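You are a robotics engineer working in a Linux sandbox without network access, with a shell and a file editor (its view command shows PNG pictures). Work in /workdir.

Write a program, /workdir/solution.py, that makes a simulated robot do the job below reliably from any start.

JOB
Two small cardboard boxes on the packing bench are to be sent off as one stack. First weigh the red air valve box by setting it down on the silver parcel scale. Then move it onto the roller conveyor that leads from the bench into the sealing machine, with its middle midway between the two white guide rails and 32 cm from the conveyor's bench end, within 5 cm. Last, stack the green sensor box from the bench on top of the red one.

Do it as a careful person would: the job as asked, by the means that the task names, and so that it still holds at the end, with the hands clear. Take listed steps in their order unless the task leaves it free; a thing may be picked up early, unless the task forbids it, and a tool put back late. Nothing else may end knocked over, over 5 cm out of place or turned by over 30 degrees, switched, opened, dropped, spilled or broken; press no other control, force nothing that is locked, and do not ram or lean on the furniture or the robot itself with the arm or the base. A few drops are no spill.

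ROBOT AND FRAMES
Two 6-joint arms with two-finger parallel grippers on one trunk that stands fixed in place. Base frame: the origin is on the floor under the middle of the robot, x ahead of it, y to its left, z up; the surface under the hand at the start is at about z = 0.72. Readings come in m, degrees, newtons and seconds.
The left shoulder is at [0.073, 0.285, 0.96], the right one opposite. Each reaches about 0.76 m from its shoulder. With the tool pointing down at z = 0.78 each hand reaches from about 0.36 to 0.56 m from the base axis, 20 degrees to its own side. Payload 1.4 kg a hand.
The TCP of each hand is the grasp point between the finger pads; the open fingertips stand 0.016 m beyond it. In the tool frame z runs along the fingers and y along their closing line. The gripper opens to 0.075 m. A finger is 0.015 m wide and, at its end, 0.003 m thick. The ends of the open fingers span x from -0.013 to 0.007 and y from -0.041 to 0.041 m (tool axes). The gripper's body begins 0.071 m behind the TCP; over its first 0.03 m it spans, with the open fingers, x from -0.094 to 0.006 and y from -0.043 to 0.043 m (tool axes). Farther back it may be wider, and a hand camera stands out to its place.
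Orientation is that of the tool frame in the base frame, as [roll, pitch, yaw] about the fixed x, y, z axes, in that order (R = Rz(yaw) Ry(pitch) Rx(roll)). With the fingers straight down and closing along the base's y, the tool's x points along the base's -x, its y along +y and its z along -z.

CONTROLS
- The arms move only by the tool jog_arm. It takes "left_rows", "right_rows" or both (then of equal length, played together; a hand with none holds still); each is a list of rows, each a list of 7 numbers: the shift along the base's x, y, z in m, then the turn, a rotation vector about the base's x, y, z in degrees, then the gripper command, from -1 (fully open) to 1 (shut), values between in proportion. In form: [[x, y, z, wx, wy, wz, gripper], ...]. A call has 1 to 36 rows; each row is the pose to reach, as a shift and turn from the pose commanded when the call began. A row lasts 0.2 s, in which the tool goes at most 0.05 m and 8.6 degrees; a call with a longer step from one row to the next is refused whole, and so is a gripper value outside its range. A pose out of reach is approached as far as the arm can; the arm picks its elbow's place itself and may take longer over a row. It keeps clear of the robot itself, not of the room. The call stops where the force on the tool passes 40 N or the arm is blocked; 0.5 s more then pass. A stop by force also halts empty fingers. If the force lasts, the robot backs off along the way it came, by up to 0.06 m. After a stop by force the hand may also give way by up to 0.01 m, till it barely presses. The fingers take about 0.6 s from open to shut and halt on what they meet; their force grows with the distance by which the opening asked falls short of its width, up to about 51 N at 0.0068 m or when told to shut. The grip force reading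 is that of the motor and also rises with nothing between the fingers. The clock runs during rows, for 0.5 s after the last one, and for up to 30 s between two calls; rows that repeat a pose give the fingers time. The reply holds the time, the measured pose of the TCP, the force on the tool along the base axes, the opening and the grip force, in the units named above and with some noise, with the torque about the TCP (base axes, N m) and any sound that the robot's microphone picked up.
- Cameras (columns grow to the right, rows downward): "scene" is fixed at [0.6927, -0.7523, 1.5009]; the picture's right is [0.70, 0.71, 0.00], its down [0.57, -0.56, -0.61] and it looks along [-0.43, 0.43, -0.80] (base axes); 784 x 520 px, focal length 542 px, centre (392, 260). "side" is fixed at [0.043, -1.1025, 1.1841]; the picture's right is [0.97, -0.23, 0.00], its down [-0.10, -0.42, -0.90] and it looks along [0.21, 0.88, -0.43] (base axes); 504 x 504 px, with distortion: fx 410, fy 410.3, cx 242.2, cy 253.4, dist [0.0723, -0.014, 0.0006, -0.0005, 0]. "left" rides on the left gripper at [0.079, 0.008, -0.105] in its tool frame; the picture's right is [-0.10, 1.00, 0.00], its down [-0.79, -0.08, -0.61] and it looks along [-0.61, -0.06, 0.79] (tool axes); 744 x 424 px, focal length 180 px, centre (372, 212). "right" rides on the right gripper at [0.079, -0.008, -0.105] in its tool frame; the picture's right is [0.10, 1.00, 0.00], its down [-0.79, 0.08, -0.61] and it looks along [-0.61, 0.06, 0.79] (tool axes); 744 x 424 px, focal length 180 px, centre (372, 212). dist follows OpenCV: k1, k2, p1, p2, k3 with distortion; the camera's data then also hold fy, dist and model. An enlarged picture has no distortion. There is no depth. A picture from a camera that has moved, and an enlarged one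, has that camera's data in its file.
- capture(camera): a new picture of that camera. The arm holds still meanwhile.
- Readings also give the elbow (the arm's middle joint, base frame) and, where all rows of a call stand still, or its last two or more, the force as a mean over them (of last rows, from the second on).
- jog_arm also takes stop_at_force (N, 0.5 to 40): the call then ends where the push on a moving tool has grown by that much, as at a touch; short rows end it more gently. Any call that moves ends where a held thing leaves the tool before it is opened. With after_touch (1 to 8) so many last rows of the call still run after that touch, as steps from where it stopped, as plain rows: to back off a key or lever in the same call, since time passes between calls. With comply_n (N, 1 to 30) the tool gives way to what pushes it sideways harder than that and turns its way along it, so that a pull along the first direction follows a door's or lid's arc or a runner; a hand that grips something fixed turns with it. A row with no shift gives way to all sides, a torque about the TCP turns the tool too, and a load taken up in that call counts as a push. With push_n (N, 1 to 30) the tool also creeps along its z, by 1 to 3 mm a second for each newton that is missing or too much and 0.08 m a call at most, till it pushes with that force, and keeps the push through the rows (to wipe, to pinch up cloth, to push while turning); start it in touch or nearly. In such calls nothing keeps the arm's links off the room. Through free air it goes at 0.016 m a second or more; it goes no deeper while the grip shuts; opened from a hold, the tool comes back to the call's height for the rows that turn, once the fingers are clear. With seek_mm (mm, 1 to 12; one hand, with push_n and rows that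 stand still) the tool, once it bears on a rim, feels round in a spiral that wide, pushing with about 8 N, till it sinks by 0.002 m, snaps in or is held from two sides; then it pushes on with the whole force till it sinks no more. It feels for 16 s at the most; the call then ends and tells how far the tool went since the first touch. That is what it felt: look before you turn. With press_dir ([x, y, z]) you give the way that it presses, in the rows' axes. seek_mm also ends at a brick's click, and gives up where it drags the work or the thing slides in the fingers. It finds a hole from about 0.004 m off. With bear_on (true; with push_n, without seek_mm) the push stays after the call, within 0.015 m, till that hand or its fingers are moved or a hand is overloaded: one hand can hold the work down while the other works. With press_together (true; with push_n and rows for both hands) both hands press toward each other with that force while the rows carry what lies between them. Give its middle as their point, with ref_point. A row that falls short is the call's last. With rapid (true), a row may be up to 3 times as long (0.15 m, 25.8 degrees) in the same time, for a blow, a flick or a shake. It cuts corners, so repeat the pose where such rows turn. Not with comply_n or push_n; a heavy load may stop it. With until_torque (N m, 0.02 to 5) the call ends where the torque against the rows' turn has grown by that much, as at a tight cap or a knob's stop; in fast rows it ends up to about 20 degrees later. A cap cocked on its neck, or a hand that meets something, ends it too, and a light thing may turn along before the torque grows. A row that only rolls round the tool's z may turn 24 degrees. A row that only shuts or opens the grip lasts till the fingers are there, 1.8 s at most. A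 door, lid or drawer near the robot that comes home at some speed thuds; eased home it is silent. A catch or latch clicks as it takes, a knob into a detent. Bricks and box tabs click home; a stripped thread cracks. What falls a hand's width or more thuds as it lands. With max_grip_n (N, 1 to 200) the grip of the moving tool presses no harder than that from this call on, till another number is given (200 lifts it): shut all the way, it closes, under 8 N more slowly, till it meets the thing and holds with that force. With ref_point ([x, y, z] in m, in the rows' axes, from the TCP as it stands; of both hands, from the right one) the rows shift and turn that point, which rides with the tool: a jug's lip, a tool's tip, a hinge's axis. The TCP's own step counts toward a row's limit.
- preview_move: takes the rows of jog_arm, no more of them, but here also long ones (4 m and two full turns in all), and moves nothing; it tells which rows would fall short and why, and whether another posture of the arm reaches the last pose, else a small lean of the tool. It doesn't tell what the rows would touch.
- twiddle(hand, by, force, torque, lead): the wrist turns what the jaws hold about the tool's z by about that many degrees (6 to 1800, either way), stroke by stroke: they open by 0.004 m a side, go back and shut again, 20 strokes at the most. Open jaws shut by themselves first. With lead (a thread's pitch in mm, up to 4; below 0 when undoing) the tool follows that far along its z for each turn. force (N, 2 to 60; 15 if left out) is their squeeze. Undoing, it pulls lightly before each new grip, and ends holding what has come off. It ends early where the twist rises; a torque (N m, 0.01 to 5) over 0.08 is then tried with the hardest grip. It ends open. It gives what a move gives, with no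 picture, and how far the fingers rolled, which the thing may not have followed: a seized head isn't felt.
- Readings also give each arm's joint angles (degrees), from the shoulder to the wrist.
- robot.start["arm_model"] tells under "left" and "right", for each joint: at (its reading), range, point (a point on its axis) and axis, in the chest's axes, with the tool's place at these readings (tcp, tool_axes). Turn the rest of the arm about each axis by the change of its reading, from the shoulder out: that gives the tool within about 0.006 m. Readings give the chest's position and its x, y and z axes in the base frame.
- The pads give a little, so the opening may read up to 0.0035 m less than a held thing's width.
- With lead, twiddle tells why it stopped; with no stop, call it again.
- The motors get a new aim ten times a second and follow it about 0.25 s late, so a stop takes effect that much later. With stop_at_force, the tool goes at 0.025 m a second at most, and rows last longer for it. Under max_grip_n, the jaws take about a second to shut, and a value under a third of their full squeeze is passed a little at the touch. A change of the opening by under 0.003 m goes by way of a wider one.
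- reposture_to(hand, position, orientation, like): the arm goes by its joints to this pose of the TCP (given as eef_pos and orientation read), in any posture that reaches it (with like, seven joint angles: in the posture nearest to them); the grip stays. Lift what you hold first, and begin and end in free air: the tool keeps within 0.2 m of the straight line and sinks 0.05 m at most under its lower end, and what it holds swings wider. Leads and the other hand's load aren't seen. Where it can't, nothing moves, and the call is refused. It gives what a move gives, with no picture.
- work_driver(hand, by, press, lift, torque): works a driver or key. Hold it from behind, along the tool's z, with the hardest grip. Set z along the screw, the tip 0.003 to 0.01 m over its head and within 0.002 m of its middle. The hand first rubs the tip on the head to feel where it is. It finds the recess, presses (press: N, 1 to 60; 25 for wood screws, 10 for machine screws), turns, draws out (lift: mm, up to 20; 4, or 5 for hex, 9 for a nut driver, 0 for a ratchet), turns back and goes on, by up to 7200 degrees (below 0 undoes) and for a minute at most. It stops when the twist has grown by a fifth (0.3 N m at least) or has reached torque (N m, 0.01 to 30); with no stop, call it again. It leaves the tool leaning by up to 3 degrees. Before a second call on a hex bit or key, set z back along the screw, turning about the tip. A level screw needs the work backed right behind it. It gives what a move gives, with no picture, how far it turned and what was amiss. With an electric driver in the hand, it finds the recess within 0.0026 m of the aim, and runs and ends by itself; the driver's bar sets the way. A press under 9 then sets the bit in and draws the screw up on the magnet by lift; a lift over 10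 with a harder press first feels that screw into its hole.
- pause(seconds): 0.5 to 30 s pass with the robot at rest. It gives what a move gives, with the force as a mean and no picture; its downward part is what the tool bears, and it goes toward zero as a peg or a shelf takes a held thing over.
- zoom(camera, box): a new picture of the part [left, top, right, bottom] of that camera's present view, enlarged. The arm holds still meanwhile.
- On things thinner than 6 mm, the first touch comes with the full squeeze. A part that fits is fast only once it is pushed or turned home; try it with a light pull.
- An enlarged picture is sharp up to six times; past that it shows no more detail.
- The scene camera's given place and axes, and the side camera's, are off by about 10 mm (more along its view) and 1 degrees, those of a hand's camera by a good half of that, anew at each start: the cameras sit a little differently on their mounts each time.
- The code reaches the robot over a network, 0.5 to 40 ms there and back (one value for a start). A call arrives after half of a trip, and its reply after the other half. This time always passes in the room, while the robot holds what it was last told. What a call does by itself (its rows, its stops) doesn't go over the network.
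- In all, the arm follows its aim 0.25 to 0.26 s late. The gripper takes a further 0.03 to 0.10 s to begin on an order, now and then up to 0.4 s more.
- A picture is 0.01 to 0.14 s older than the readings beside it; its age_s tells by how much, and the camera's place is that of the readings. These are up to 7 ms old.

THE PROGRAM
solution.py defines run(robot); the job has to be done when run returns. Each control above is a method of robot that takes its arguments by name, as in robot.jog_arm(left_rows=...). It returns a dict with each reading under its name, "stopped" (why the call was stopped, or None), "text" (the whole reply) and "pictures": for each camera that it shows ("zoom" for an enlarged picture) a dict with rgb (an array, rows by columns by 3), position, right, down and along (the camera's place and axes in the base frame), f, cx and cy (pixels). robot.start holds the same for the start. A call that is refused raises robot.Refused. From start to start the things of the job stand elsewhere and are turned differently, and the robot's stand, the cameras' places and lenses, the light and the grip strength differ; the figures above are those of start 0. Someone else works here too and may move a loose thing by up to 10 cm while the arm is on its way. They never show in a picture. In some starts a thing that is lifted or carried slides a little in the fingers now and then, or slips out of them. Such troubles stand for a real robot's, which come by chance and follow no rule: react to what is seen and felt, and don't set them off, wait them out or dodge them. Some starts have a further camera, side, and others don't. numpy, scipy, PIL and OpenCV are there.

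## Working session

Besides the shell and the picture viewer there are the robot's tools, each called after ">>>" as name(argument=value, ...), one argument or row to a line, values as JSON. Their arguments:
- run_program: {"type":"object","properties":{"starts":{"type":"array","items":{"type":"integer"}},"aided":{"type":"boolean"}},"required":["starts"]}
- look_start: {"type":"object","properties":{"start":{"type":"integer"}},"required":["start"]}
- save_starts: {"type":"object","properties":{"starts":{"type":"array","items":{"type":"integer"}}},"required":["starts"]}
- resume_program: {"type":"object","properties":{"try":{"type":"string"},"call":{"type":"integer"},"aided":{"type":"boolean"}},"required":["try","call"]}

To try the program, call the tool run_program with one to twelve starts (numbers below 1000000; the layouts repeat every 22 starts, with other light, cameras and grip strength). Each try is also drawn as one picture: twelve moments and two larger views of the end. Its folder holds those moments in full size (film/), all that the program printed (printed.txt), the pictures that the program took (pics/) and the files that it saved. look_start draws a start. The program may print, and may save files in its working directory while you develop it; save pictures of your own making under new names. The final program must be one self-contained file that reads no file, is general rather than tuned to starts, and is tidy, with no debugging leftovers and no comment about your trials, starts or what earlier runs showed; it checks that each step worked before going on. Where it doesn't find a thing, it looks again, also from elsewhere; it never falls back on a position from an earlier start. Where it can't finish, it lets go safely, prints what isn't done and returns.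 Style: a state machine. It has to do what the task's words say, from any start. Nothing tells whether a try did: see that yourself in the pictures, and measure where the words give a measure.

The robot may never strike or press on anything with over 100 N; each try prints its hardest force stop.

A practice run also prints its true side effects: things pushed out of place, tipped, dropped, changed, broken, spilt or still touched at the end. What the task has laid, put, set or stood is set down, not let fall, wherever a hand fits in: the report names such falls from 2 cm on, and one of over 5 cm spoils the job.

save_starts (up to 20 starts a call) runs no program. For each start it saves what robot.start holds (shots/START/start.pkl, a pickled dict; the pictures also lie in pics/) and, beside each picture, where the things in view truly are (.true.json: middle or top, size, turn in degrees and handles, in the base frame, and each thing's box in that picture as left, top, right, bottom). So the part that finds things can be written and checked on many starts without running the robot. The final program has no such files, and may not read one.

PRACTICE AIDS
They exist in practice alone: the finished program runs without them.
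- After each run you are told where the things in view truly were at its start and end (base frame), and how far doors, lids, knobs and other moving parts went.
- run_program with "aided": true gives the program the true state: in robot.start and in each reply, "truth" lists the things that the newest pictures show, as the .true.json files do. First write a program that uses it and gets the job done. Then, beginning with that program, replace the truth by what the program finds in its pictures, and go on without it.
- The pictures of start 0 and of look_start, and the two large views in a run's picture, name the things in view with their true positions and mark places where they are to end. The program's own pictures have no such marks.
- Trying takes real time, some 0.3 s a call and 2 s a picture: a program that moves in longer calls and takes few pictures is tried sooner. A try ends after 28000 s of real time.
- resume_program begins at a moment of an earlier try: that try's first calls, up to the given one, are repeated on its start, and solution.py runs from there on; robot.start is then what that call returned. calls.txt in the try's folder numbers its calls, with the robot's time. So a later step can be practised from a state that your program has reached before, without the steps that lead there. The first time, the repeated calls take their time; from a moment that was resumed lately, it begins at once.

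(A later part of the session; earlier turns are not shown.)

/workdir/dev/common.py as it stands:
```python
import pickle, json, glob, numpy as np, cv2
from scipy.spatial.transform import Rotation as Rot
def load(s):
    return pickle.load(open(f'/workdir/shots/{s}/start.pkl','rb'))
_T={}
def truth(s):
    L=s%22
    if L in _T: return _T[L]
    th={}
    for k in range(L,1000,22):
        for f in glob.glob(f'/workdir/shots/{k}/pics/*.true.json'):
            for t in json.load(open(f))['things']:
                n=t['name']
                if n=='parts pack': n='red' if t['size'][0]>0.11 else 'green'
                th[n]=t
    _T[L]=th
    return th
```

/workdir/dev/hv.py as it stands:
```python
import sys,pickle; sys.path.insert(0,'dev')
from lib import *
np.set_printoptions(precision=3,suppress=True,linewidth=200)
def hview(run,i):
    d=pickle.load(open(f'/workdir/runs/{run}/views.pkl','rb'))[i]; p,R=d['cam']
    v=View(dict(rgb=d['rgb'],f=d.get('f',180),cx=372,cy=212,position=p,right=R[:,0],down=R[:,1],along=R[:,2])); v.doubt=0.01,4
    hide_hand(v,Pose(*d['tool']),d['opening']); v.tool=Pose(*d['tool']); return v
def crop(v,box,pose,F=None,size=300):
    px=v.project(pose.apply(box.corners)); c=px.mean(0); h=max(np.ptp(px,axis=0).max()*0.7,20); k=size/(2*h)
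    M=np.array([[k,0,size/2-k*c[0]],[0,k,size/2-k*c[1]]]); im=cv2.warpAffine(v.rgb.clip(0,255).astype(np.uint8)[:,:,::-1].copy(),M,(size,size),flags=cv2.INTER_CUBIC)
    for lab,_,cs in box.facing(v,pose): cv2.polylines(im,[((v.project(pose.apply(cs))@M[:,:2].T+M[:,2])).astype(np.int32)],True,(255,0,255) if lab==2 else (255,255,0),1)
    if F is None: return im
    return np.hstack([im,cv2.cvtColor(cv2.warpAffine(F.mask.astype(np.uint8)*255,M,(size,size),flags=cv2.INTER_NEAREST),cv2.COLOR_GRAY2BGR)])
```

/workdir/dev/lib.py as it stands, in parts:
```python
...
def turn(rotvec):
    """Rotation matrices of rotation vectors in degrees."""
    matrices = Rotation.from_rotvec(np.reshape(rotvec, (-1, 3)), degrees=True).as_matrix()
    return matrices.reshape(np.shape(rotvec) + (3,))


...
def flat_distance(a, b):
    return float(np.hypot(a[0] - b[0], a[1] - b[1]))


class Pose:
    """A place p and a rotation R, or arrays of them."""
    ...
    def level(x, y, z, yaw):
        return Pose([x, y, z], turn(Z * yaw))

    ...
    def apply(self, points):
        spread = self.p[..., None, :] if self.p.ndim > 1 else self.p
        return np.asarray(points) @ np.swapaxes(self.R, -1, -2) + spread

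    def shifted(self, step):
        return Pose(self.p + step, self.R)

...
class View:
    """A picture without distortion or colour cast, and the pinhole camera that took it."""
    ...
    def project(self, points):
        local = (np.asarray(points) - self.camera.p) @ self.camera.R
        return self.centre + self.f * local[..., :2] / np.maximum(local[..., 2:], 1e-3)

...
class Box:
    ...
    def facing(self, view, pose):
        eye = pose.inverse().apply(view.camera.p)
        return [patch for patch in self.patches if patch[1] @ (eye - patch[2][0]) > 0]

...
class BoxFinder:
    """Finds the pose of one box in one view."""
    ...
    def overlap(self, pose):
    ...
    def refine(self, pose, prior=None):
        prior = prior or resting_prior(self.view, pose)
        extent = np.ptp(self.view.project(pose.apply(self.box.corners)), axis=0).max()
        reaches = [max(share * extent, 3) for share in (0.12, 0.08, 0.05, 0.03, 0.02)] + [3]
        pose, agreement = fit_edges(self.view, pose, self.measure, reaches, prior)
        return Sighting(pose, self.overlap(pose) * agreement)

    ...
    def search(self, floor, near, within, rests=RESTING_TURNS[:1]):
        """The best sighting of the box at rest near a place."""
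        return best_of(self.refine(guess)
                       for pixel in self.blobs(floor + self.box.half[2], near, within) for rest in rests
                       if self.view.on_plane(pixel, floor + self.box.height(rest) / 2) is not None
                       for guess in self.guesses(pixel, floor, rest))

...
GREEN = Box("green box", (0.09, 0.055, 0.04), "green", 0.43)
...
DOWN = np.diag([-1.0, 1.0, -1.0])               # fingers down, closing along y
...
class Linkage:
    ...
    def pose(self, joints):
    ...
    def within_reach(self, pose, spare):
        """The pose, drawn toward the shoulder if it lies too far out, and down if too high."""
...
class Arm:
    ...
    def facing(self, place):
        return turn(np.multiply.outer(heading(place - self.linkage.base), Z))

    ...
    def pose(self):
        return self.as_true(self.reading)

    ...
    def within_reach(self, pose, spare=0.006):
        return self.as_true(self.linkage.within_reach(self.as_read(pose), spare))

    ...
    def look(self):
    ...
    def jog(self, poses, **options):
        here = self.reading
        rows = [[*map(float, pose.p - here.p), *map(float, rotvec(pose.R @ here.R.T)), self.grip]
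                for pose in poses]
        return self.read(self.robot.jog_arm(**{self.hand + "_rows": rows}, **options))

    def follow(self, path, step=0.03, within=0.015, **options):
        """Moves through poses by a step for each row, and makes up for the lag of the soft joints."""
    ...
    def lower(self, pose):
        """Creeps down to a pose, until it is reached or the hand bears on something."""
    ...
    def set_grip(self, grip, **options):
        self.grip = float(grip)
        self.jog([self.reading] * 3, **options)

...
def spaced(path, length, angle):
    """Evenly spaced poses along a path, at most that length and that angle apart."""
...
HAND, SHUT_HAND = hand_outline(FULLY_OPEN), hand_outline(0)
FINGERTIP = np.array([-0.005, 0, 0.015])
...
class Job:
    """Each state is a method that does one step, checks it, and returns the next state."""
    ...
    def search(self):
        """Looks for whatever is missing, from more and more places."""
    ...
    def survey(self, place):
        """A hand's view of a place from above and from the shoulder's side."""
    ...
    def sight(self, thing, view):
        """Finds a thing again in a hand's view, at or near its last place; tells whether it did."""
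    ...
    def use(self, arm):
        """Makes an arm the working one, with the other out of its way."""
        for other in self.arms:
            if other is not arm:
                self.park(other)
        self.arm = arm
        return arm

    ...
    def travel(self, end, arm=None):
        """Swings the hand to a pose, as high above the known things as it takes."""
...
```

>>> run_program(
  starts=[12,14],
  aided=true,
)

```text
start 12: the program ran to its end; ended at 345 s after 248 calls; force stops 2, the hardest at 40 N; side effects: none; picture: runs/011_start12/film.png
truly, at the start (base frame, m): parts pack middle [0.485, -0.245, 0.747], turned 114.0 degrees; parcel scale pan top [0.562, -0.482, 0.74], turned 90.0 degrees; infeed conveyor top [0.125, -0.586, 0.72], turned 90.0 degrees; parts pack middle [0.683, -0.16, 0.742], turned -72.0 degrees; measuring jug middle [0.55, 0.13, 0.794], turned 70.0 degrees; fourth infeed roller middle [0.224, -0.618, 0.698], turned to 0.0 degrees (shut 0.0, open 360.0); third infeed roller middle [0.285, -0.618, 0.698], turned to 0.0 degrees (shut 0.0, open 360.0); fifth infeed roller middle [0.162, -0.618, 0.698], turned to 0.0 degrees (shut 0.0, open 360.0); second infeed roller middle [0.347, -0.618, 0.698], turned to 0.0 degrees (shut 0.0, open 360.0); sixth infeed roller middle [0.101, -0.618, 0.698], turned to 0.0 degrees (shut 0.0, open 360.0); first infeed roller middle [0.408, -0.618, 0.698], turned to 0.0 degrees (shut 0.0, open 360.0); seventh infeed roller middle [0.039, -0.618, 0.698], turned to 0.0 degrees (shut 0.0, open 360.0); parcel scale middle [0.58, -0.482, 0.731], turned 90.0 degrees; eighth infeed roller middle [-0.022, -0.618, 0.698], turned to 0.0 degrees (shut 0.0, open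 360.0)
truly, at the end (base frame, m): parts pack middle [0.135, -0.581, 0.745], turned -178.0 degrees; parcel scale pan top [0.562, -0.482, 0.74], turned 90.0 degrees; infeed conveyor top [0.125, -0.586, 0.72], turned 90.0 degrees; parts pack middle [0.706, -0.154, 0.742], turned -72.0 degrees; pen pot middle [0.53, 0.54, 0.771], turned 90.0 degrees; third infeed roller middle [0.285, -0.618, 0.698], turned to 0.0 degrees (shut 0.0, open 360.0); parcel scale middle [0.58, -0.482, 0.731], turned 90.0 degrees; fourth infeed roller middle [0.224, -0.618, 0.698], turned to 0.0 degrees (shut 0.0, open 360.0); second infeed roller middle [0.347, -0.618, 0.698], turned to 0.0 degrees (shut 0.0, open 360.0); fifth infeed roller middle [0.162, -0.618, 0.698], turned to -0.0 degrees (shut 0.0, open 360.0); first infeed roller middle [0.408, -0.618, 0.698], turned to 0.0 degrees (shut 0.0, open 360.0)
truly, parts that move: fourth infeed roller turns from 0 (shut) to 360 (open) degrees: 0 at the start, 0 to 0 on the way, 0 at the end; third infeed roller turns from 0 (shut) to 360 (open) degrees: 0 at the start, 0 to 0 on the way, 0 at the end; fifth infeed roller turns from 0 (shut) to 360 (open) degrees: 0 at the start, 0 to 0 on the way, -0 at the end; second infeed roller turns from 0 (shut) to 360 (open) degrees: 0 at the start, 0 to 0 on the way, 0 at the end; sixth infeed roller turns from 0 (shut) to 360 (open) degrees: 0 at the start, 0 to 0 on the way, 0 at the end; first infeed roller turns from 0 (shut) to 360 (open) degrees: 0 at the start, 0 to 0 on the way, 0 at the end; seventh infeed roller turns from 0 (shut) to 360 (open) degrees: 0 at the start, 0 to 0 on the way, 0 at the end; eighth infeed roller turns from 0 (shut) to 360 (open) degrees: 0 at the start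, 0 to 0 on the way, 0 at the end
The red box is weighed.
draw_nearer: the arm fell short
draw_nearer: the arm fell short
Not done: stacking the green box on it

start 14: the program ran to its end; ended at 453 s after 317 calls; force stops 0; side effects: none; picture: runs/011_start14/film.png
truly, at the start (base frame, m): parts pack middle [0.414, -0.224, 0.747], turned 89.0 degrees; parcel scale pan top [0.512, -0.512, 0.74], turned 90.0 degrees; infeed conveyor top [0.075, -0.586, 0.72], turned 90.0 degrees; parts pack middle [0.638, -0.186, 0.742], turned -86.0 degrees; measuring jug middle [0.5, 0.13, 0.794], turned 70.0 degrees; third infeed roller middle [0.235, -0.618, 0.698], turned to 0.0 degrees (shut 0.0, open 360.0); second infeed roller middle [0.297, -0.618, 0.698], turned to 0.0 degrees (shut 0.0, open 360.0); fourth infeed roller middle [0.174, -0.618, 0.698], turned to 0.0 degrees (shut 0.0, open 360.0); first infeed roller middle [0.358, -0.618, 0.698], turned to 0.0 degrees (shut 0.0, open 360.0); fifth infeed roller middle [0.112, -0.618, 0.698], turned to 0.0 degrees (shut 0.0, open 360.0); parcel scale middle [0.53, -0.512, 0.731], turned 90.0 degrees; sixth infeed roller middle [0.051, -0.618, 0.698], turned to 0.0 degrees (shut 0.0, open 360.0); parcel scale tare button middle [0.616, -0.457, 0.741], slid to -0.0 (shut 0.0, open 0.002); seventh infeed roller middle [-0.011, -0.618, 0.698], turned to 0.0 degrees (shut 0.0, open 360.0)
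truly, at the end (base frame, m): parts pack middle [0.08, -0.592, 0.745], turned -2.0 degrees; parcel scale pan top [0.512, -0.512, 0.74], turned 90.0 degrees; infeed conveyor top [0.075, -0.586, 0.72], turned 90.0 degrees; parts pack middle [0.599, -0.211, 0.742], turned -86.0 degrees; pen pot middle [0.48, 0.54, 0.771], turned 90.0 degrees; spray bottle trigger middle [0.646, 0.507, 0.947], turned to -0.0 degrees (shut 0.0, open 20.0); parcel scale middle [0.53, -0.512, 0.731], turned 90.0 degrees; measuring jug middle [0.5, 0.13, 0.794], turned 70.0 degrees; second infeed roller middle [0.297, -0.618, 0.698], turned to 0.0 degrees (shut 0.0, open 360.0); third infeed roller middle [0.235, -0.618, 0.698], turned to 0.0 degrees (shut 0.0, open 360.0); first infeed roller middle [0.358, -0.618, 0.698], turned to 0.0 degrees (shut 0.0, open 360.0); parcel scale tare button middle [0.616, -0.457, 0.741], slid to -0.0 (shut 0.0, open 0.002)
truly, parts that move: third infeed roller turns from 0 (shut) to 360 (open) degrees: 0 at the start, 0 to 0 on the way, 0 at the end; second infeed roller turns from 0 (shut) to 360 (open) degrees: 0 at the start, 0 to 0 on the way, 0 at the end; fourth infeed roller turns from 0 (shut) to 360 (open) degrees: 0 at the start, 0 to 0 on the way, 0 at the end; first infeed roller turns from 0 (shut) to 360 (open) degrees: 0 at the start, 0 to 0 on the way, 0 at the end; fifth infeed roller turns from 0 (shut) to 360 (open) degrees: 0 at the start, 0 to 0 on the way, 0 at the end; sixth infeed roller turns from 0 (shut) to 360 (open) degrees: 0 at the start, 0 to 0 on the way, 0 at the end; parcel scale tare button slides from 0 (shut) to 2 (open) mm: -0 at the start, -0 to -0 on the way, -0 at the end; seventh infeed roller turns from 0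 (shut) to 360 (open) degrees: 0 at the start, 0 to 0 on the way, 0 at the end
The red box is weighed.
grasp: stopped in row 3 (right hand): the held thing left the tool; the commanded pose is now the measured one
The green box has left the hand.
Not done: stacking the green box on it
```

```bash
cd /workdir; awk '/approach -> draw_nearer/{f=1} f' runs/011_start12/debug.txt | grep -v "look\|^choose\|^approach" | sed 's/ tl0//; s/  */ /g' | cut -c1-140 | sed -n '1,52p'; echo ======; awk '/approach -> draw_nearer/{f=1} f' runs/011_start14/debug.txt | grep -v "look\|^choose\|^approach" | sed 's/ tl0//; s/  */ /g' | cut -c1-140 | sed -n '1,40p'
```

```text
 #54 jog r 21 p [ 611. -205.7 905.8] F [-2.3 -0.8 -0.5] o 74.8 0.0 
 sight True green [ 684.7 -160.7 742. ] y-72 l0 err[ 1.7 -0.7 0. ] 0.1 q [44.3 79.3] tilt [-1.8 3.7 0. ] sag 3.4
draw_nearer -> choose 
 #56 jog r 2 p [ 628.5 -176.8 894. ] F [5.9 1. 0. ] o 74.8 0.1 
 sight True green [ 684.8 -157.6 742. ] y-71 l0 err[1.8 2.4 0. ] 1.0 q [89.2 89.2] tilt [-2.1 3.6 0. ] sag 4.8
 #58 jog r 3 p [ 628.7 -174.9 892.9] F [-7.8 -2. -2. ] o 0.0 36.9 
 #59 jog r 4 p [ 682.4 -158.5 821.3] F [-8.7 -2.5 1.3] o 0.0 36.7 
 #60 jog r 1 p [ 677. -159.1 807.9] F [ 0.7 0.2 -0.7] o 0.0 36.7 
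 #61 jog r 1 p [ 677.1 -158.1 809.5] F [-6. -1.9 -0.1] o 0.0 37.4 
 #62 jog r 1 p [ 681. -157.4 818.4] F [10. 3.1 -0.5] o 0.0 36.7 
 sight True green [ 685.3 -157. 742. ] y-71 l0 err[2.3 3. 0. ] 0.8 q [92.3 92.3] tilt [-1.7 4.3 0. ] sag 9.3
 #64 jog r 3 p [ 681.5 -156.6 802. ] F [2.9 0.2 0.9] o 0.0 36.4 
 #65 jog r 1 p [ 677.9 -156.4 789.5] F [-5.1 -1.3 1.7] o 0.0 37.1 
 sight True green [ 685.1 -157. 742. ] y-71 l0 err[2.1 3. 0. ] 0.5 q [83.6 83.6] tilt [-1.4 4.5 0. ] sag 8.2
 #67 jog r 4 p [ 683.4 -155.9 785.2] F [-0.7 -0.4 2.5] o 0.0 36.6 
 #68 jog r 3 p [ 686.2 -154.9 785. ] F [4.1 0.9 4.9] o 0.0 36.8 
 #69 jog r 4 p [ 686.3 -156.7 784.4] F [0.4 0. 4.3] o 0.0 37.0 
 #70 jog r 4 p [ 686.3 -154.9 783.5] F [ 2.5 -0.1 7.7] o 0.0 37.0 
 #71 jog r 30 p [ 592.3 -188.6 742.8] F [4.9 1.6 4.2] o 0.0 36.8 
 #72 jog r 3 p [ 543.5 -200.5 754.1] F [ 2.7 1.4 -5.6] o 0.0 37.2 
 #73 jog r 2 p [ 587.9 -191.1 799.5] F [-4.1 -0.8 -1.3] o 0.0 37.3 
 #74 jog r 3 p [ 588.5 -190.5 800.2] F [ 3. 1. -2.2] o 74.8 0.0 
 #75 jog r 7 p [ 518.6 -208.8 910.9] F [-8.1 -1.3 -2.1] o 74.8 0.1 
 sight True green [ 683.7 -162.2 742. ] y-71 l0 err[-3.3 -3.2 0. ] 0.7 q [ 0. 74.8] tilt [-1.9 5.1 0. ] sag -5.1
draw_nearer -> choose 
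 #77 jog r 4 p [ 627.8 -177.3 892.5] F [6.7 1.7 3.9] o 74.8 0.1 
 sight True green [ 687.4 -156.1 742. ] y-71 l0 err[0.4 2.9 0. ] 1.0 q [94.9 94.9] tilt [-1.8 4. 0. ] sag 3.6
 #79 jog r 3 p [ 624.9 -176.1 884.3] F [-2.7 -1.1 -0.2] o 0.0 41.9 
 #80 jog r 4 p [ 686.3 -156.5 824.4] F [-4.1 -2.5 2.8] o 0.0 41.5 
 #81 jog r 2 p [ 681. -156.6 808.9] F [-6.8 -1.8 0.7] o 0.0 41.6 
 #82 jog r 1 p [ 679.5 -156.8 809.5] F [-6.7 -2.3 -0.7] o 0.0 41.5 
 #83 jog r 1 p [ 680.8 -157. 807.9] F [-6. -2.2 1. ] o 0.0 41.8 
 #84 jog r 1 p [ 680.7 -156.9 810.7] F [-5. -1.4 -0.7] o 0.0 41.4 
 sight True green [ 688.6 -156.1 742. ] y-71 l0 err[1.6 2.9 0. ] 0.7 q [91.6 91.6] tilt [-1.6 4.2 0. ] sag 8.7
 #86 jog r 2 p [ 687.7 -155.3 810. ] F [5.4 0.3 2.1] o 0.0 41.6 
 #87 jog r 1 p [ 681.3 -156.3 786.1] F [-0.1 0.1 1.6] o 0.0 42.1 
 #88 jog r 1 p [ 681. -156.7 786.6] F [ 0.9 -0.1 0.1] o 0.0 41.6 
 #89 jog r 1 p [ 682.3 -156.2 787.6] F [-3.2 -1.4 0.4] o 0.0 41.9 
 sight True green [ 688.8 -156.1 742. ] y-72 l0 err[1.8 2.9 0. ] 0.4 q [81.7 81.7] tilt [-1.5 4.7 0. ] sag 9.0
 #91 jog r 4 p [ 687.6 -155.8 786.3] F [9.2 1.8 1.5] o 0.0 41.7 
 #92 jog r 3 p [ 690.1 -156.1 785.2] F [-4.9 -1. 4.8] o 0.0 41.5 
 #93 jog r 4 p [ 689.4 -154.4 784.4] F [-12.4 -3.6 4.1] o 0.0 40.7 
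 #94 jog r 3 p [ 689.4 -154.4 783.8] F [-11.9 -3.6 6.5] o 0.0 41.8 
 #95 jog r 30 p [ 596.9 -186. 743.4] F [6.8 2.9 1.4] o 0.0 41.3 
 #96 jog r 3 p [ 549.1 -197.2 755.1] F [ 4.7 1.3 -3.7] o 0.0 41.5 
 #97 jog r 2 p [ 593. -188.9 799.5] F [ 4.4 1.7 -2.8] o 0.0 41.5 
 #98 jog r 3 p [ 593.9 -188.4 800.5] F [-1.1 0.4 -1.8] o 75.0 0.0 
 #99 jog r 7 p [ 520.4 -207.3 910.4] F [-8.2 -1.4 -2.7] o 75.0 0.0 
 sight True green [ 691. -160. 742.] y-72 l0 err[ 1. -2. 0.] -0.2 q [ 0. 71.3] tilt [-1.7 3.9 0. ] sag -2.5
draw_nearer -> choose 
 #101 jog r 4 p [ 636.1 -176.4 893. ] F [-3.9 -1.7 0.9] o 75.0 0.1 
 sight True green [ 691.3 -155.5 742. ] y-71 l0 err[1.3 2.5 0. ] 0.6 q [89.6 89.6] tilt [-1.9 3.6 0. ] sag 4.2
======
 #54 jog r 20 p [ 583.6 -187.9 905.8] F [-3.4 -1.1 1.8] o 74.9 0.2 
 sight True green [ 641.1 -184.7 742. ] y-86 l0 err[3.1 1.3 0. ] 0.5 q [81.5 81.5] tilt [ 3.1 -1.2 0. ] sag -2.2
draw_nearer -> choose 
 #56 jog r 1 p [ 578.4 -193.2 876.5] F [-0.3 0.1 -1.1] o 74.9 0.1 
 sight True green [ 647.2 -185.7 742. ] y-85 l0 err[9.2 0.3 0. ] 0.9 q [80.3 80.3] tilt [2.2 0.9 0. ] sag 4.0
 #58 jog r 3 p [ 579. -193.8 877.6] F [6. 1.1 0.1] o 0.0 38.5 
 #59 jog r 4 p [ 645. -184.2 831.6] F [-8.7 -1.9 2.2] o 0.0 38.0 
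 #60 jog r 1 p [ 642.2 -185.2 812.3] F [-14.6 -1.9 -0.5] o 0.0 37.8 
 #61 jog r 1 p [ 643. -185.4 811.6] F [2.5 0.3 0. ] o 0.0 37.8 
 #62 jog r 1 p [ 640.9 -185.8 810.7] F [-4.1 -0.6 -0.9] o 0.0 37.8 
 #63 jog r 1 p [ 641.7 -185.8 811.8] F [-7.4 -1.5 -2.1] o 0.0 38.6 
 #64 jog r 1 p [ 643.2 -184.5 815.7] F [-2.9 0. -1.3] o 0.0 38.4 
 sight True green [ 642.3 -186.8 742. ] y-85 l0 err[ 4.3 -0.8 0. ] 0.9 q [87.7 87.7] tilt [ 1.8 -0.6 0. ] sag -2.5
 #66 jog r 4 p [ 642.5 -185.1 800.4] F [1. 0.2 1. ] o 0.0 38.1 
 #67 jog r 1 p [ 637.2 -186.2 779.9] F [-13.5 -1.3 2. ] o 0.0 38.3 
 sight True green [ 642.2 -186.8 742. ] y-85 l0 err[ 4.2 -0.8 0. ] 1.2 q [85.6 85.6] tilt [ 1.8 -0. 0. ] sag -2.6
 #69 jog r 4 p [ 641.6 -185.5 776. ] F [8.2 2.5 4.4] o 0.0 37.6 
 #70 jog r 3 p [ 642.2 -184.7 774.8] F [-7.9 -1.9 7. ] o 0.0 38.5 
 #71 jog r 3 p [ 642.4 -185. 774.6] F [-3.9 -0.7 7.8] o 0.0 38.2 
 #72 jog r 3 p [ 642.4 -185.1 774.4] F [-1. -0.1 8.5] o 0.0 37.6 
 #73 jog r 30 p [ 589.2 -210.4 775.8] F [1.5 0.4 0.1] o 0.0 38.0 stopped in row 30 (right hand): the arm was blocked (hand on something outs
 #74 jog r 3 p [ 578.1 -212.3 821.5] F [ 4.5 0.4 -3.7] o 0.0 38.2 ['stops so far:1']
 #75 jog r 1 p [ 585.8 -211.5 832.3] F [-3. 0.2 -2. ] o 0.0 38.1 ['stops so far:1']
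 #76 jog r 3 p [ 586.8 -210.8 833.6] F [ 0.9 0. -2. ] o 75.0 0.1 ['stops so far:1']
 #77 jog r 7 p [ 474.5 -235.6 899.5] F [-1.1 -0.1 0.9] o 75.0 0.0 ['stops so far:1']
 sight True green [ 589.2 -210.2 742. ] y-85 l0 err[ 0.2 -0.2 0. ] 1.4 q [ 2.6 77.6] tilt [ 2. -0.2 0. ] sag -4.1
draw_nearer -> choose 
 #79 jog r 14 p [ 582.6 -211. 847.6] F [ 0.3 -0.2 1.5] o 75.0 0.1 ['stops so far:1']
 sight True green [ 579. -209.7 745. ] y95 l94 err[-10. 0.3 3. ] 0.8 q [42.1 55.5] tilt [ 2. -0.2 0. ] sag -4.1
 #81 jog r 1 p [ 563.9 -211.3 824. ] F [-6.9 -2.6 -0.8] o 75.0 0.1 ['stops so far:1']
 #82 jog r 1 p [ 570.4 -206.6 843.3] F [11.3 1. -0.5] o 75.0 0.0 ['stops so far:1']
 sight True green [ 582.7 -206. 742. ] y97 l180 err[-6.3 4. 0. ] 2.5 q [44.4 48.9] tilt [3.7 2. 0. ] sag -9.4
 #84 jog r 1 p [ 574.9 -205.6 844.1] F [-1.2 1.1 0.3] o 75.0 0.0 ['stops so far:1']
 sight True green [ 579.3 -207.5 742. ] y98 l180 err[-9.7 2.5 0. ] 4.1 q [49.7 59.1] tilt [4.2 2.8 0. ] sag -6.1
 #86 jog r 4 p [ 579.5 -208.9 795.5] F [4.5 0.6 1.6] o 75.0 0.2 ['stops so far:1']
 #87 jog r 1 p [ 574.2 -208.8 786.2] F [-5.3 -1. 1.4] o 75.0 0.1 ['stops so far:1']
 #88 jog r 1 p [ 574.7 -208.5 786.3] F [-2.4 -0.2 -1.2] o 75.0 0.1 ['stops so far:1']
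 #89 jog r 1 p [ 574.8 -208.6 785.7] F [ 1.7 -0.5 -1.1] o 75.0 0.1 ['stops so far:1']
 sight True green [ 585.2 -207.1 742.2] y-85 l7 err[-3.8 2.9 0.2] 1.0 q [25.6 65.1] tilt [4.2 2.8 0. ] sag -6.1
 #91 jog r 7 p [ 565.2 -210.3 872.3] F [-0.1 0.3 -2. ] o 75.0 0.1 ['stops so far:1']
```

```bash
cd /workdir; cat > dev/exp_drag.py <<'E'

np.set_printoptions(precision=1, suppress=True, linewidth=200)
def run(robot):
    job=Job(robot); job.search(); job.box=GREEN; arm=job.use(job.arms[0]); w=job.world; L=[]
    def true():
        T=robot.capture(camera='scene')['truth']; T=T['things'] if isinstance(T,dict) else T
        for t in T:
            if t['name']=='parts pack' and max(t['size'])<0.11: return np.array([*np.array(t['centre'])*1000,t['yaw'],t['tilt']])
        return np.zeros(5)
    job.sight(GREEN,job.survey(w.poses[GREEN].p))
    arm.set_grip(1,max_grip_n=30); sign=1
    for pitch,spin,N in [(45,0,12),(45,0,5),(20,0,12),(20,0,5),(5,0,5),(55,0,12),(45,90,12),(45,90,5),(20,90,5)]:
        p=w.poses[GREEN].p; R=arm.facing(p)@turn(-Y*pitch)@DOWN@turn(Z*spin); out=arm.facing(p)@X
        tool=Pose(0.02*Z-R@FINGERTIP,R)
        job.travel(arm.within_reach(tool.shifted(p+0.05*Z))); job.sight(GREEN,arm.look()); p=w.poses[GREEN].p
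        arm.follow([tool.shifted(p+0.012*Z)],0.01,0.004); job.sight(GREEN,arm.look()); p=w.poses[GREEN].p
        arm.lower(tool.shifted(p-0.002*Z)); a=true(); h=arm.reading.p.copy(); f0=arm.upward_force
        sign=-1 if flat_distance(p,arm.linkage.base)>0.53 else 1
        here=arm.reading; st=arm.jog([here]*20+spaced([here,here.shifted(sign*0.03*out)],0.003,1)+[here.shifted(sign*0.03*out)]*3,push_n=N,press_dir=[0,0,-1])
        b=true(); L.append(f"pitch {pitch} spin {spin} N {N} sign {sign} hand {(arm.reading.p-h)*1000} box {b-a} Fz {f0} {arm.upward_force} {st}")
        arm.follow([arm.within_reach(arm.pose.shifted(0.05*Z))],0.02); job.sight(GREEN,arm.look())
        open('debug.txt','w').write('\n'.join(L)+'\n')
E
cat dev/lib.py dev/exp_drag.py > solution.py
```

```text
(no output)
```

>>> run_program(
  starts=[8],
  aided=true,
)

```text
start 8: the program crashed; ended at 74 s after 54 calls; force stops 1, the hardest at 40 N; side effects: none; picture: runs/012_start8/film.png
truly, at the start (base frame, m): parts pack middle [0.442, -0.379, 0.747], turned 24.0 degrees; parcel scale pan top [0.512, -0.538, 0.74], turned 90.0 degrees; infeed conveyor top [0.075, -0.537, 0.72], turned 90.0 degrees; parts pack middle [0.597, -0.248, 0.742], turned 16.0 degrees; second infeed roller middle [0.297, -0.568, 0.698], turned to 0.0 degrees (shut 0.0, open 360.0); first infeed roller middle [0.358, -0.568, 0.698], turned to 0.0 degrees (shut 0.0, open 360.0); measuring jug middle [0.5, 0.18, 0.794], turned 70.0 degrees; third infeed roller middle [0.235, -0.568, 0.698], turned to 0.0 degrees (shut 0.0, open 360.0); parcel scale middle [0.53, -0.538, 0.731], turned 90.0 degrees; fourth infeed roller middle [0.174, -0.568, 0.698], turned to 0.0 degrees (shut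 0.0, open 360.0); fifth infeed roller middle [0.112, -0.568, 0.698], turned to 0.0 degrees (shut 0.0, open 360.0); parcel scale tare button middle [0.616, -0.483, 0.741], slid to -0.0 (shut 0.0, open 0.002); sixth infeed roller middle [0.051, -0.568, 0.698], turned to 0.0 degrees (shut 0.0, open 360.0)
truly, at the end (base frame, m): parts pack middle [0.442, -0.379, 0.747], turned 24.0 degrees; parcel scale pan top [0.512, -0.538, 0.74], turned 90.0 degrees; infeed conveyor top [0.075, -0.537, 0.72], turned 90.0 degrees; parts pack middle [0.705, -0.251, 0.742], turned 18.0 degrees; parcel scale tare button middle [0.616, -0.483, 0.741], slid to -0.0 (shut 0.0, open 0.002); parcel scale middle [0.53, -0.538, 0.731], turned 90.0 degrees; sealed parcel middle [0.8, -0.53, 0.772], turned 93.0 degrees; pen pot middle [0.48, 0.59, 0.771], turned 90.0 degrees; plain side flap of box a-twelve middle [0.86, -0.125, 1.025], turned to -5.0 degrees (shut 90.0, open -10.0); measuring jug middle [0.5, 0.18, 0.794], turned 70.0 degrees; first infeed roller middle [0.358, -0.568, 0.698], turned to 0.0 degrees (shut 0.0, open 360.0); spray bottle trigger middle [0.646, 0.557, 0.947], turned to -0.0 degrees (shut 0.0, open 20.0); second infeed roller middle [0.297, -0.568, 0.698], turned to 0.0 degrees (shut 0.0, open 360.0); cardboard box middle [1.023, -0.125, 0.835], turned -180.0 degrees
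truly, parts that move: second infeed roller turns from 0 (shut) to 360 (open) degrees: 0 at the start, 0 to 0 on the way, 0 at the end; first infeed roller turns from 0 (shut) to 360 (open) degrees: 0 at the start, 0 to 0 on the way, 0 at the end; third infeed roller turns from 0 (shut) to 360 (open) degrees: 0 at the start, 0 to 0 on the way, 0 at the end; fourth infeed roller turns from 0 (shut) to 360 (open) degrees: 0 at the start, 0 to 0 on the way, 0 at the end; fifth infeed roller turns from 0 (shut) to 360 (open) degrees: 0 at the start, 0 to 0 on the way, 0 at the end; parcel scale tare button slides from 0 (shut) to 2 (open) mm: -0 at the start, -0 to -0 on the way, -0 at the end; sixth infeed roller turns from 0 (shut) to 360 (open) degrees: 0 at the start, 0 to 0 on the way, 0 at the end; spray bottle trigger turns from 0 (shut) to 20 (open) degrees: -0 at the start, -0 to -0 on the way, -0 at the end
Traceback (most recent call last):
  File "solution.py", line 1732, in run
    arm.follow([tool.shifted(p+0.012*Z)],0.01,0.004); job.sight(GREEN,arm.look()); p=w.poses[GREEN].p
    ~~~~~~~~~~^^^^^^^^^^^^^^^^^^^^^^^^^^^^^^^^^^^^^^
  File "solution.py", line 906, in follow
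    raise Blocked(stopped or "the arm fell short")
<run_path>.Blocked: stopped in row 2 (right hand): the force on the tool passed its limit at 40 N (the readings are from after the stop); the commanded pose is now the measured one
```

```bash
cd /workdir; cut -c1-170 runs/012_start8/debug.txt
```

```text
pitch 45 spin 0 N 12 sign -1 hand [26.   2.1 11.6] box [0. 0. 0. 0. 0.] Fz 7.4 2.8 stopped in row 34 (right hand): the arm was blocked (hand on something outside); the co
pitch 45 spin 0 N 5 sign -1 hand [-2.1  1.6 -1.8] box [0. 0. 0. 0. 0.] Fz 3.6 8.1 None
pitch 20 spin 0 N 12 sign -1 hand [21.8  2.2 -3.9] box [34.  3.  0. -1.  0.] Fz -2.5 9.3 None
```

```bash
cd /workdir; cat > dev/exp_drag.py <<'E'

np.set_printoptions(precision=1, suppress=True, linewidth=200)
def run(robot):
    job=Job(robot); job.search(); job.box=GREEN; arm=job.use(job.arms[0]); w=job.world; L=[]
    def true():
        T=robot.capture(camera='right')['truth']; T=T['things'] if isinstance(T,dict) else T
        for t in T:
            if t['name']=='parts pack' and max(t['size'])<0.11: return np.array([*np.array(t['centre'])*1000,t['yaw'],t['tilt']])
        return np.zeros(5)
    job.sight(GREEN,job.survey(w.poses[GREEN].p))
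    arm.set_grip(1,max_grip_n=30); sign=1
    for pitch,spin,N in [(45,0,12),(45,0,6),(25,0,12),(25,0,6),(55,0,12),(55,0,6),(45,90,12),(45,90,6),(60,90,12),(25,90,6),(40,0,9),(40,0,9)]:
      try:
        p=w.poses[GREEN].p; R=arm.facing(p)@turn(-Y*pitch)@DOWN@turn(Z*spin); out=arm.facing(p)@X
        tool=Pose(0.02*Z-R@FINGERTIP,R)
        job.travel(arm.within_reach(tool.shifted(p+0.05*Z))); job.sight(GREEN,arm.look()); p=w.poses[GREEN].p
        arm.follow([tool.shifted(p+0.012*Z)],0.01,0.004); job.sight(GREEN,arm.look()); p=w.poses[GREEN].p
        a0=true()
        for k in range(8):
            arm.jog([arm.reading.shifted(-Z*d) for d in (0.004,0.008,0.012)])
            if arm.upward_force>N: break
        a=true(); h=arm.reading.p.copy(); f0=arm.upward_force
        sign=-1 if flat_distance(p,arm.linkage.base)>0.51 else 1
        here=arm.reading; st=arm.jog(spaced([here,here.shifted(sign*0.035*out)],0.004,1))
        b=true(); L.append(f"pitch {pitch} spin {spin} N {N} k{k} sign {sign} at {a[:2]} pre {a-a0} hand {(arm.reading.p-h)*1000} box {b-a} Fz {f0} {arm.upward_force} {st}")
        arm.follow([arm.within_reach(arm.pose.shifted(0.05*Z))],0.02); job.sight(GREEN,arm.look())
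      except Blocked as e: L.append(str(e)[:100])
      open('debug.txt','w').write('\n'.join(L)+'\n')
E
cat dev/lib.py dev/exp_drag.py > solution.py
```

```text
(no output)
```

>>> run_program(
  starts=[8],
  aided=true,
)

```text
start 8: the program ran to its end; ended at 184 s after 211 calls; force stops 0; side effects: none; picture: runs/013_start8/film.png
truly, at the start (base frame, m): parts pack middle [0.442, -0.379, 0.747], turned 24.0 degrees; parcel scale pan top [0.512, -0.538, 0.74], turned 90.0 degrees; infeed conveyor top [0.075, -0.537, 0.72], turned 90.0 degrees; parts pack middle [0.597, -0.248, 0.742], turned 16.0 degrees; second infeed roller middle [0.297, -0.568, 0.698], turned to 0.0 degrees (shut 0.0, open 360.0); first infeed roller middle [0.358, -0.568, 0.698], turned to 0.0 degrees (shut 0.0, open 360.0); measuring jug middle [0.5, 0.18, 0.794], turned 70.0 degrees; third infeed roller middle [0.235, -0.568, 0.698], turned to 0.0 degrees (shut 0.0, open 360.0); parcel scale middle [0.53, -0.538, 0.731], turned 90.0 degrees; fourth infeed roller middle [0.174, -0.568, 0.698], turned to 0.0 degrees (shut 0.0, open 360.0); fifth infeed roller middle [0.112, -0.568, 0.698], turned to 0.0 degrees (shut 0.0, open 360.0); parcel scale tare button middle [0.616, -0.483, 0.741], slid to -0.0 (shut 0.0, open 0.002); sixth infeed roller middle [0.051, -0.568, 0.698], turned to 0.0 degrees (shut 0.0, open 360.0)
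truly, at the end (base frame, m): parts pack middle [0.416, -0.389, 0.747], turned 33.0 degrees; parcel scale pan top [0.512, -0.538, 0.74], turned 90.0 degrees; infeed conveyor top [0.075, -0.537, 0.72], turned 90.0 degrees; parts pack middle [0.597, -0.241, 0.742], turned 16.0 degrees; parcel scale tare button middle [0.616, -0.483, 0.741], slid to -0.0 (shut 0.0, open 0.002); parcel scale middle [0.53, -0.538, 0.731], turned 90.0 degrees; plain side flap of box a-twelve middle [0.86, -0.125, 1.025], turned to -5.0 degrees (shut 90.0, open -10.0); sealed parcel middle [0.8, -0.53, 0.772], turned 93.0 degrees; pen pot middle [0.48, 0.59, 0.771], turned 90.0 degrees; measuring jug middle [0.5, 0.18, 0.794], turned 70.0 degrees; spray bottle trigger middle [0.646, 0.557, 0.947], turned to -0.0 degrees (shut 0.0, open 20.0); first infeed roller middle [0.358, -0.568, 0.698], turned to 0.0 degrees (shut 0.0, open 360.0); cardboard box middle [1.023, -0.125, 0.835], turned -180.0 degrees
truly, parts that move: second infeed roller turns from 0 (shut) to 360 (open) degrees: 0 at the start, 0 to 0 on the way, 0 at the end; first infeed roller turns from 0 (shut) to 360 (open) degrees: 0 at the start, 0 to 0 on the way, 0 at the end; third infeed roller turns from 0 (shut) to 360 (open) degrees: 0 at the start, 0 to 0 on the way, 0 at the end; fourth infeed roller turns from 0 (shut) to 360 (open) degrees: 0 at the start, 0 to 0 on the way, 0 at the end; fifth infeed roller turns from 0 (shut) to 360 (open) degrees: 0 at the start, 0 to 0 on the way, 0 at the end; parcel scale tare button slides from 0 (shut) to 2 (open) mm: -0 at the start, -0 to -0 on the way, -0 at the end; sixth infeed roller turns from 0 (shut) to 360 (open) degrees: 0 at the start, 0 to 0 on the way, 0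 at the end; spray bottle trigger turns from 0 (shut) to 20 (open) degrees: -0 at the start, -0 to -0 on the way, -0 at the end
```

```bash
cd /workdir; sed 's/  */ /g' runs/013_start8/debug.txt | cut -c1-200
```

```text
pitch 45 spin 0 N 12 k7 sign -1 at [ 608. -245.] pre [11. 3. 17. -1. 26.] hand [-18.3 -3.7 16.4] box [-17. -4. -17. 0. -26.] Fz 13.5 2.3 stopped in row 9 (right hand): the arm was blocked (hand on som
pitch 45 spin 0 N 6 k2 sign -1 at [ 592. -249.] pre [1. 0. 0. 0. 0.] hand [-26.2 -3.5 0.8] box [0. 0. 0. 0. 0.] Fz 7.6 3.0 None
pitch 25 spin 0 N 12 k3 sign -1 at [ 609. -247.] pre [21. 2. 0. 0. 0.] hand [-4.6 -0.6 2.7] box [0. 0. 0. 0. 0.] Fz 14.1 6.4 None
pitch 25 spin 0 N 6 k1 sign 1 at [ 567. -251.] pre [ 5. 0. 0. -1. 0.] hand [34.2 5.3 0.5] box [34. 4. 0. 0. 0.] Fz 8.7 7.9 None
pitch 55 spin 0 N 12 k6 sign -1 at [ 601. -247.] pre [1. 0. 0. 0. 0.] hand [-15.4 -1.1 15.2] box [0. 0. 0. 0. 0.] Fz 19.5 9.7 None
the arm fell short
pitch 55 spin 0 N 6 k3 sign -1 at [ 599. -247.] pre [1. 0. 0. 0. 0.] hand [-29.3 -2.7 0. ] box [0. 0. 0. 0. 0.] Fz 6.7 3.3 None
pitch 45 spin 90 N 12 k7 sign -1 at [ 596. -247.] pre [ 5. 1. 7. 0. 10.] hand [-22.4 -2.8 15.2] box [ -7. -1. -7. 0. -10.] Fz 14.9 1.7 stopped in row 9 (right hand): the arm was blocked (hand on somet
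pitch 45 spin 90 N 6 k4 sign -1 at [ 590. -248.] pre [1. 0. 0. 0. 0.] hand [-27.8 -2.6 0.3] box [-2. 0. 0. 0. 0.] Fz 7.2 2.6 None
pitch 60 spin 90 N 12 k5 sign -1 at [ 588. -247.] pre [6. 1. 0. 0. 0.] hand [-26.8 -3.2 0.1] box [-21. -1. 1. 0. 1.] Fz 12.4 5.1 None
pitch 25 spin 90 N 6 k1 sign 1 at [ 551. -246.] pre [3. 1. 0. 0. 0.] hand [34.7 3.8 0.4] box [31. 3. 0. -1. 0.] Fz 6.3 6.0 None
pitch 40 spin 0 N 9 k5 sign -1 at [ 595. -241.] pre [13. 2. 0. 0. 0.] hand [-27.1 -3.8 -0.3] box [0. 0. 0. 0. 0.] Fz 9.9 7.9 None
pitch 40 spin 0 N 9 k4 sign -1 at [ 602. -240.] pre [11. 1. 0. 0. 0.] hand [-25.6 -2.6 0.4] box [0. 0. 0. 0. 0.] Fz 9.4 6.2 None
```

```bash
cd /workdir; cat > dev/t_hand.py <<'E'
import sys; sys.path.insert(0,'dev')
from common import *
from lib import *
ims=[]
for s,cam,hand in ((0,'side','right'),(8,'side','right'),(3,'scene','left'),(5,'scene','left')):
    st=load(s)
    if cam not in st['pictures']: cam='scene'
    v=View(st['pictures'][cam]); T=Pose(st[hand+'_eef_pos'],Rotation.from_euler('xyz',st[hand+'_orientation'],degrees=True).as_matrix())
    px=v.project(T.apply(HAND)); c=px.mean(0); h=np.ptp(px,axis=0).max()*0.75; k=400/(2*h)
    M=np.array([[k,0,200-k*c[0]],[0,k,200-k*c[1]]]); im=cv2.warpAffine((255*(v.rgb.clip(0,255)/255)**0.6).astype(np.uint8)[:,:,::-1].copy(),M,(400,400),flags=cv2.INTER_CUBIC)
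    for q in px@M[:,:2].T+M[:,2]: cv2.circle(im,tuple(q.astype(int)),1,(0,255,255),-1)
    q=v.project(T.apply([0.079,0,-0.105]))@M[:,:2].T+M[:,2]; cv2.circle(im,tuple(q.astype(int)),3,(0,0,255),-1)
    ims.append(im)
cv2.imwrite('dev/views.png',np.hstack(ims[:3]))
E
python dev/t_hand.py
```

```text
(no output)
```

View /workdir/dev/views.png

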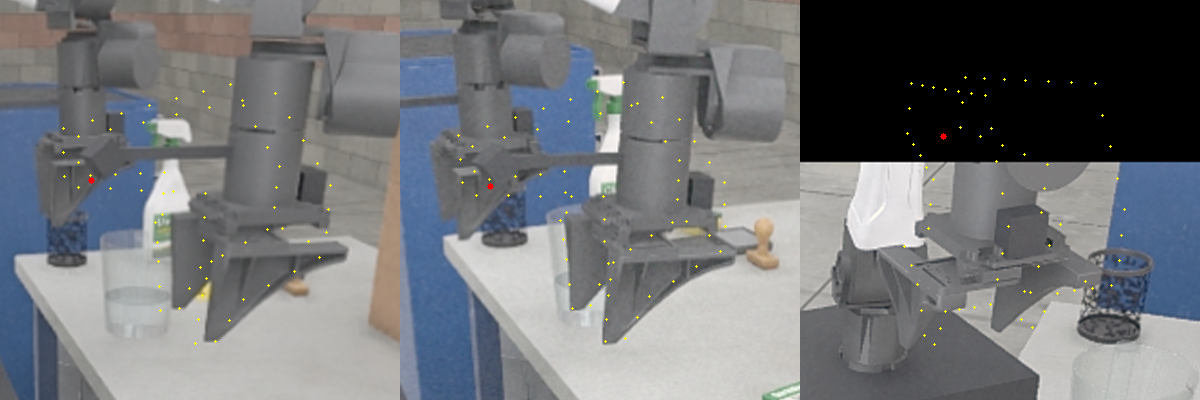

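```bash
cd /workdir; grep -n "#80 look\|#83 look\|#85 look\|#90 look" runs/011_start14/debug.txt; cat > dev/t_q.py <<'E'
from hv import *
ims=[]
for i in (20,21):
    v=hview('011_start14',i); F=BoxFinder(GREEN,v); s=F.refine(Pose.level(.585,-.208,.742,-85)); print(s.quality,F.overlap(s.pose),s.pose.p,s.pose.lean,s.pose.yaw); ims.append(crop(v,GREEN,s.pose,F))
    s=F.refine(Pose.level(.585,-.208,.742,95)); print(s.quality,F.overlap(s.pose),s.pose.p,s.pose.lean,s.pose.yaw)
cv2.imwrite('dev/views.png',np.hstack(ims))
E
python dev/t_q.py
```

```text
129:    #80 look 19 r fq1.00
135:    #83 look 20 r fq1.00
140:    #85 look 21 r fq1.00
147:    #90 look 22 r fq1.00
0.3490128655874512 0.5176370590735232 [ 0.585 -0.208  0.741] 4.727797656725954 -84.92819420336174
0.08659405674331047 0.20411456232351755 [ 0.584 -0.208  0.741] 1.8029457573255563 95.13709853791036
0.3807742204141775 0.5308871342313052 [ 0.583 -0.208  0.744] 0.09821285685903956 -84.30525471345122
0.08891902363425029 0.19835782195332757 [ 0.581 -0.208  0.745] 0.08671074611165185 96.26768141755393
```

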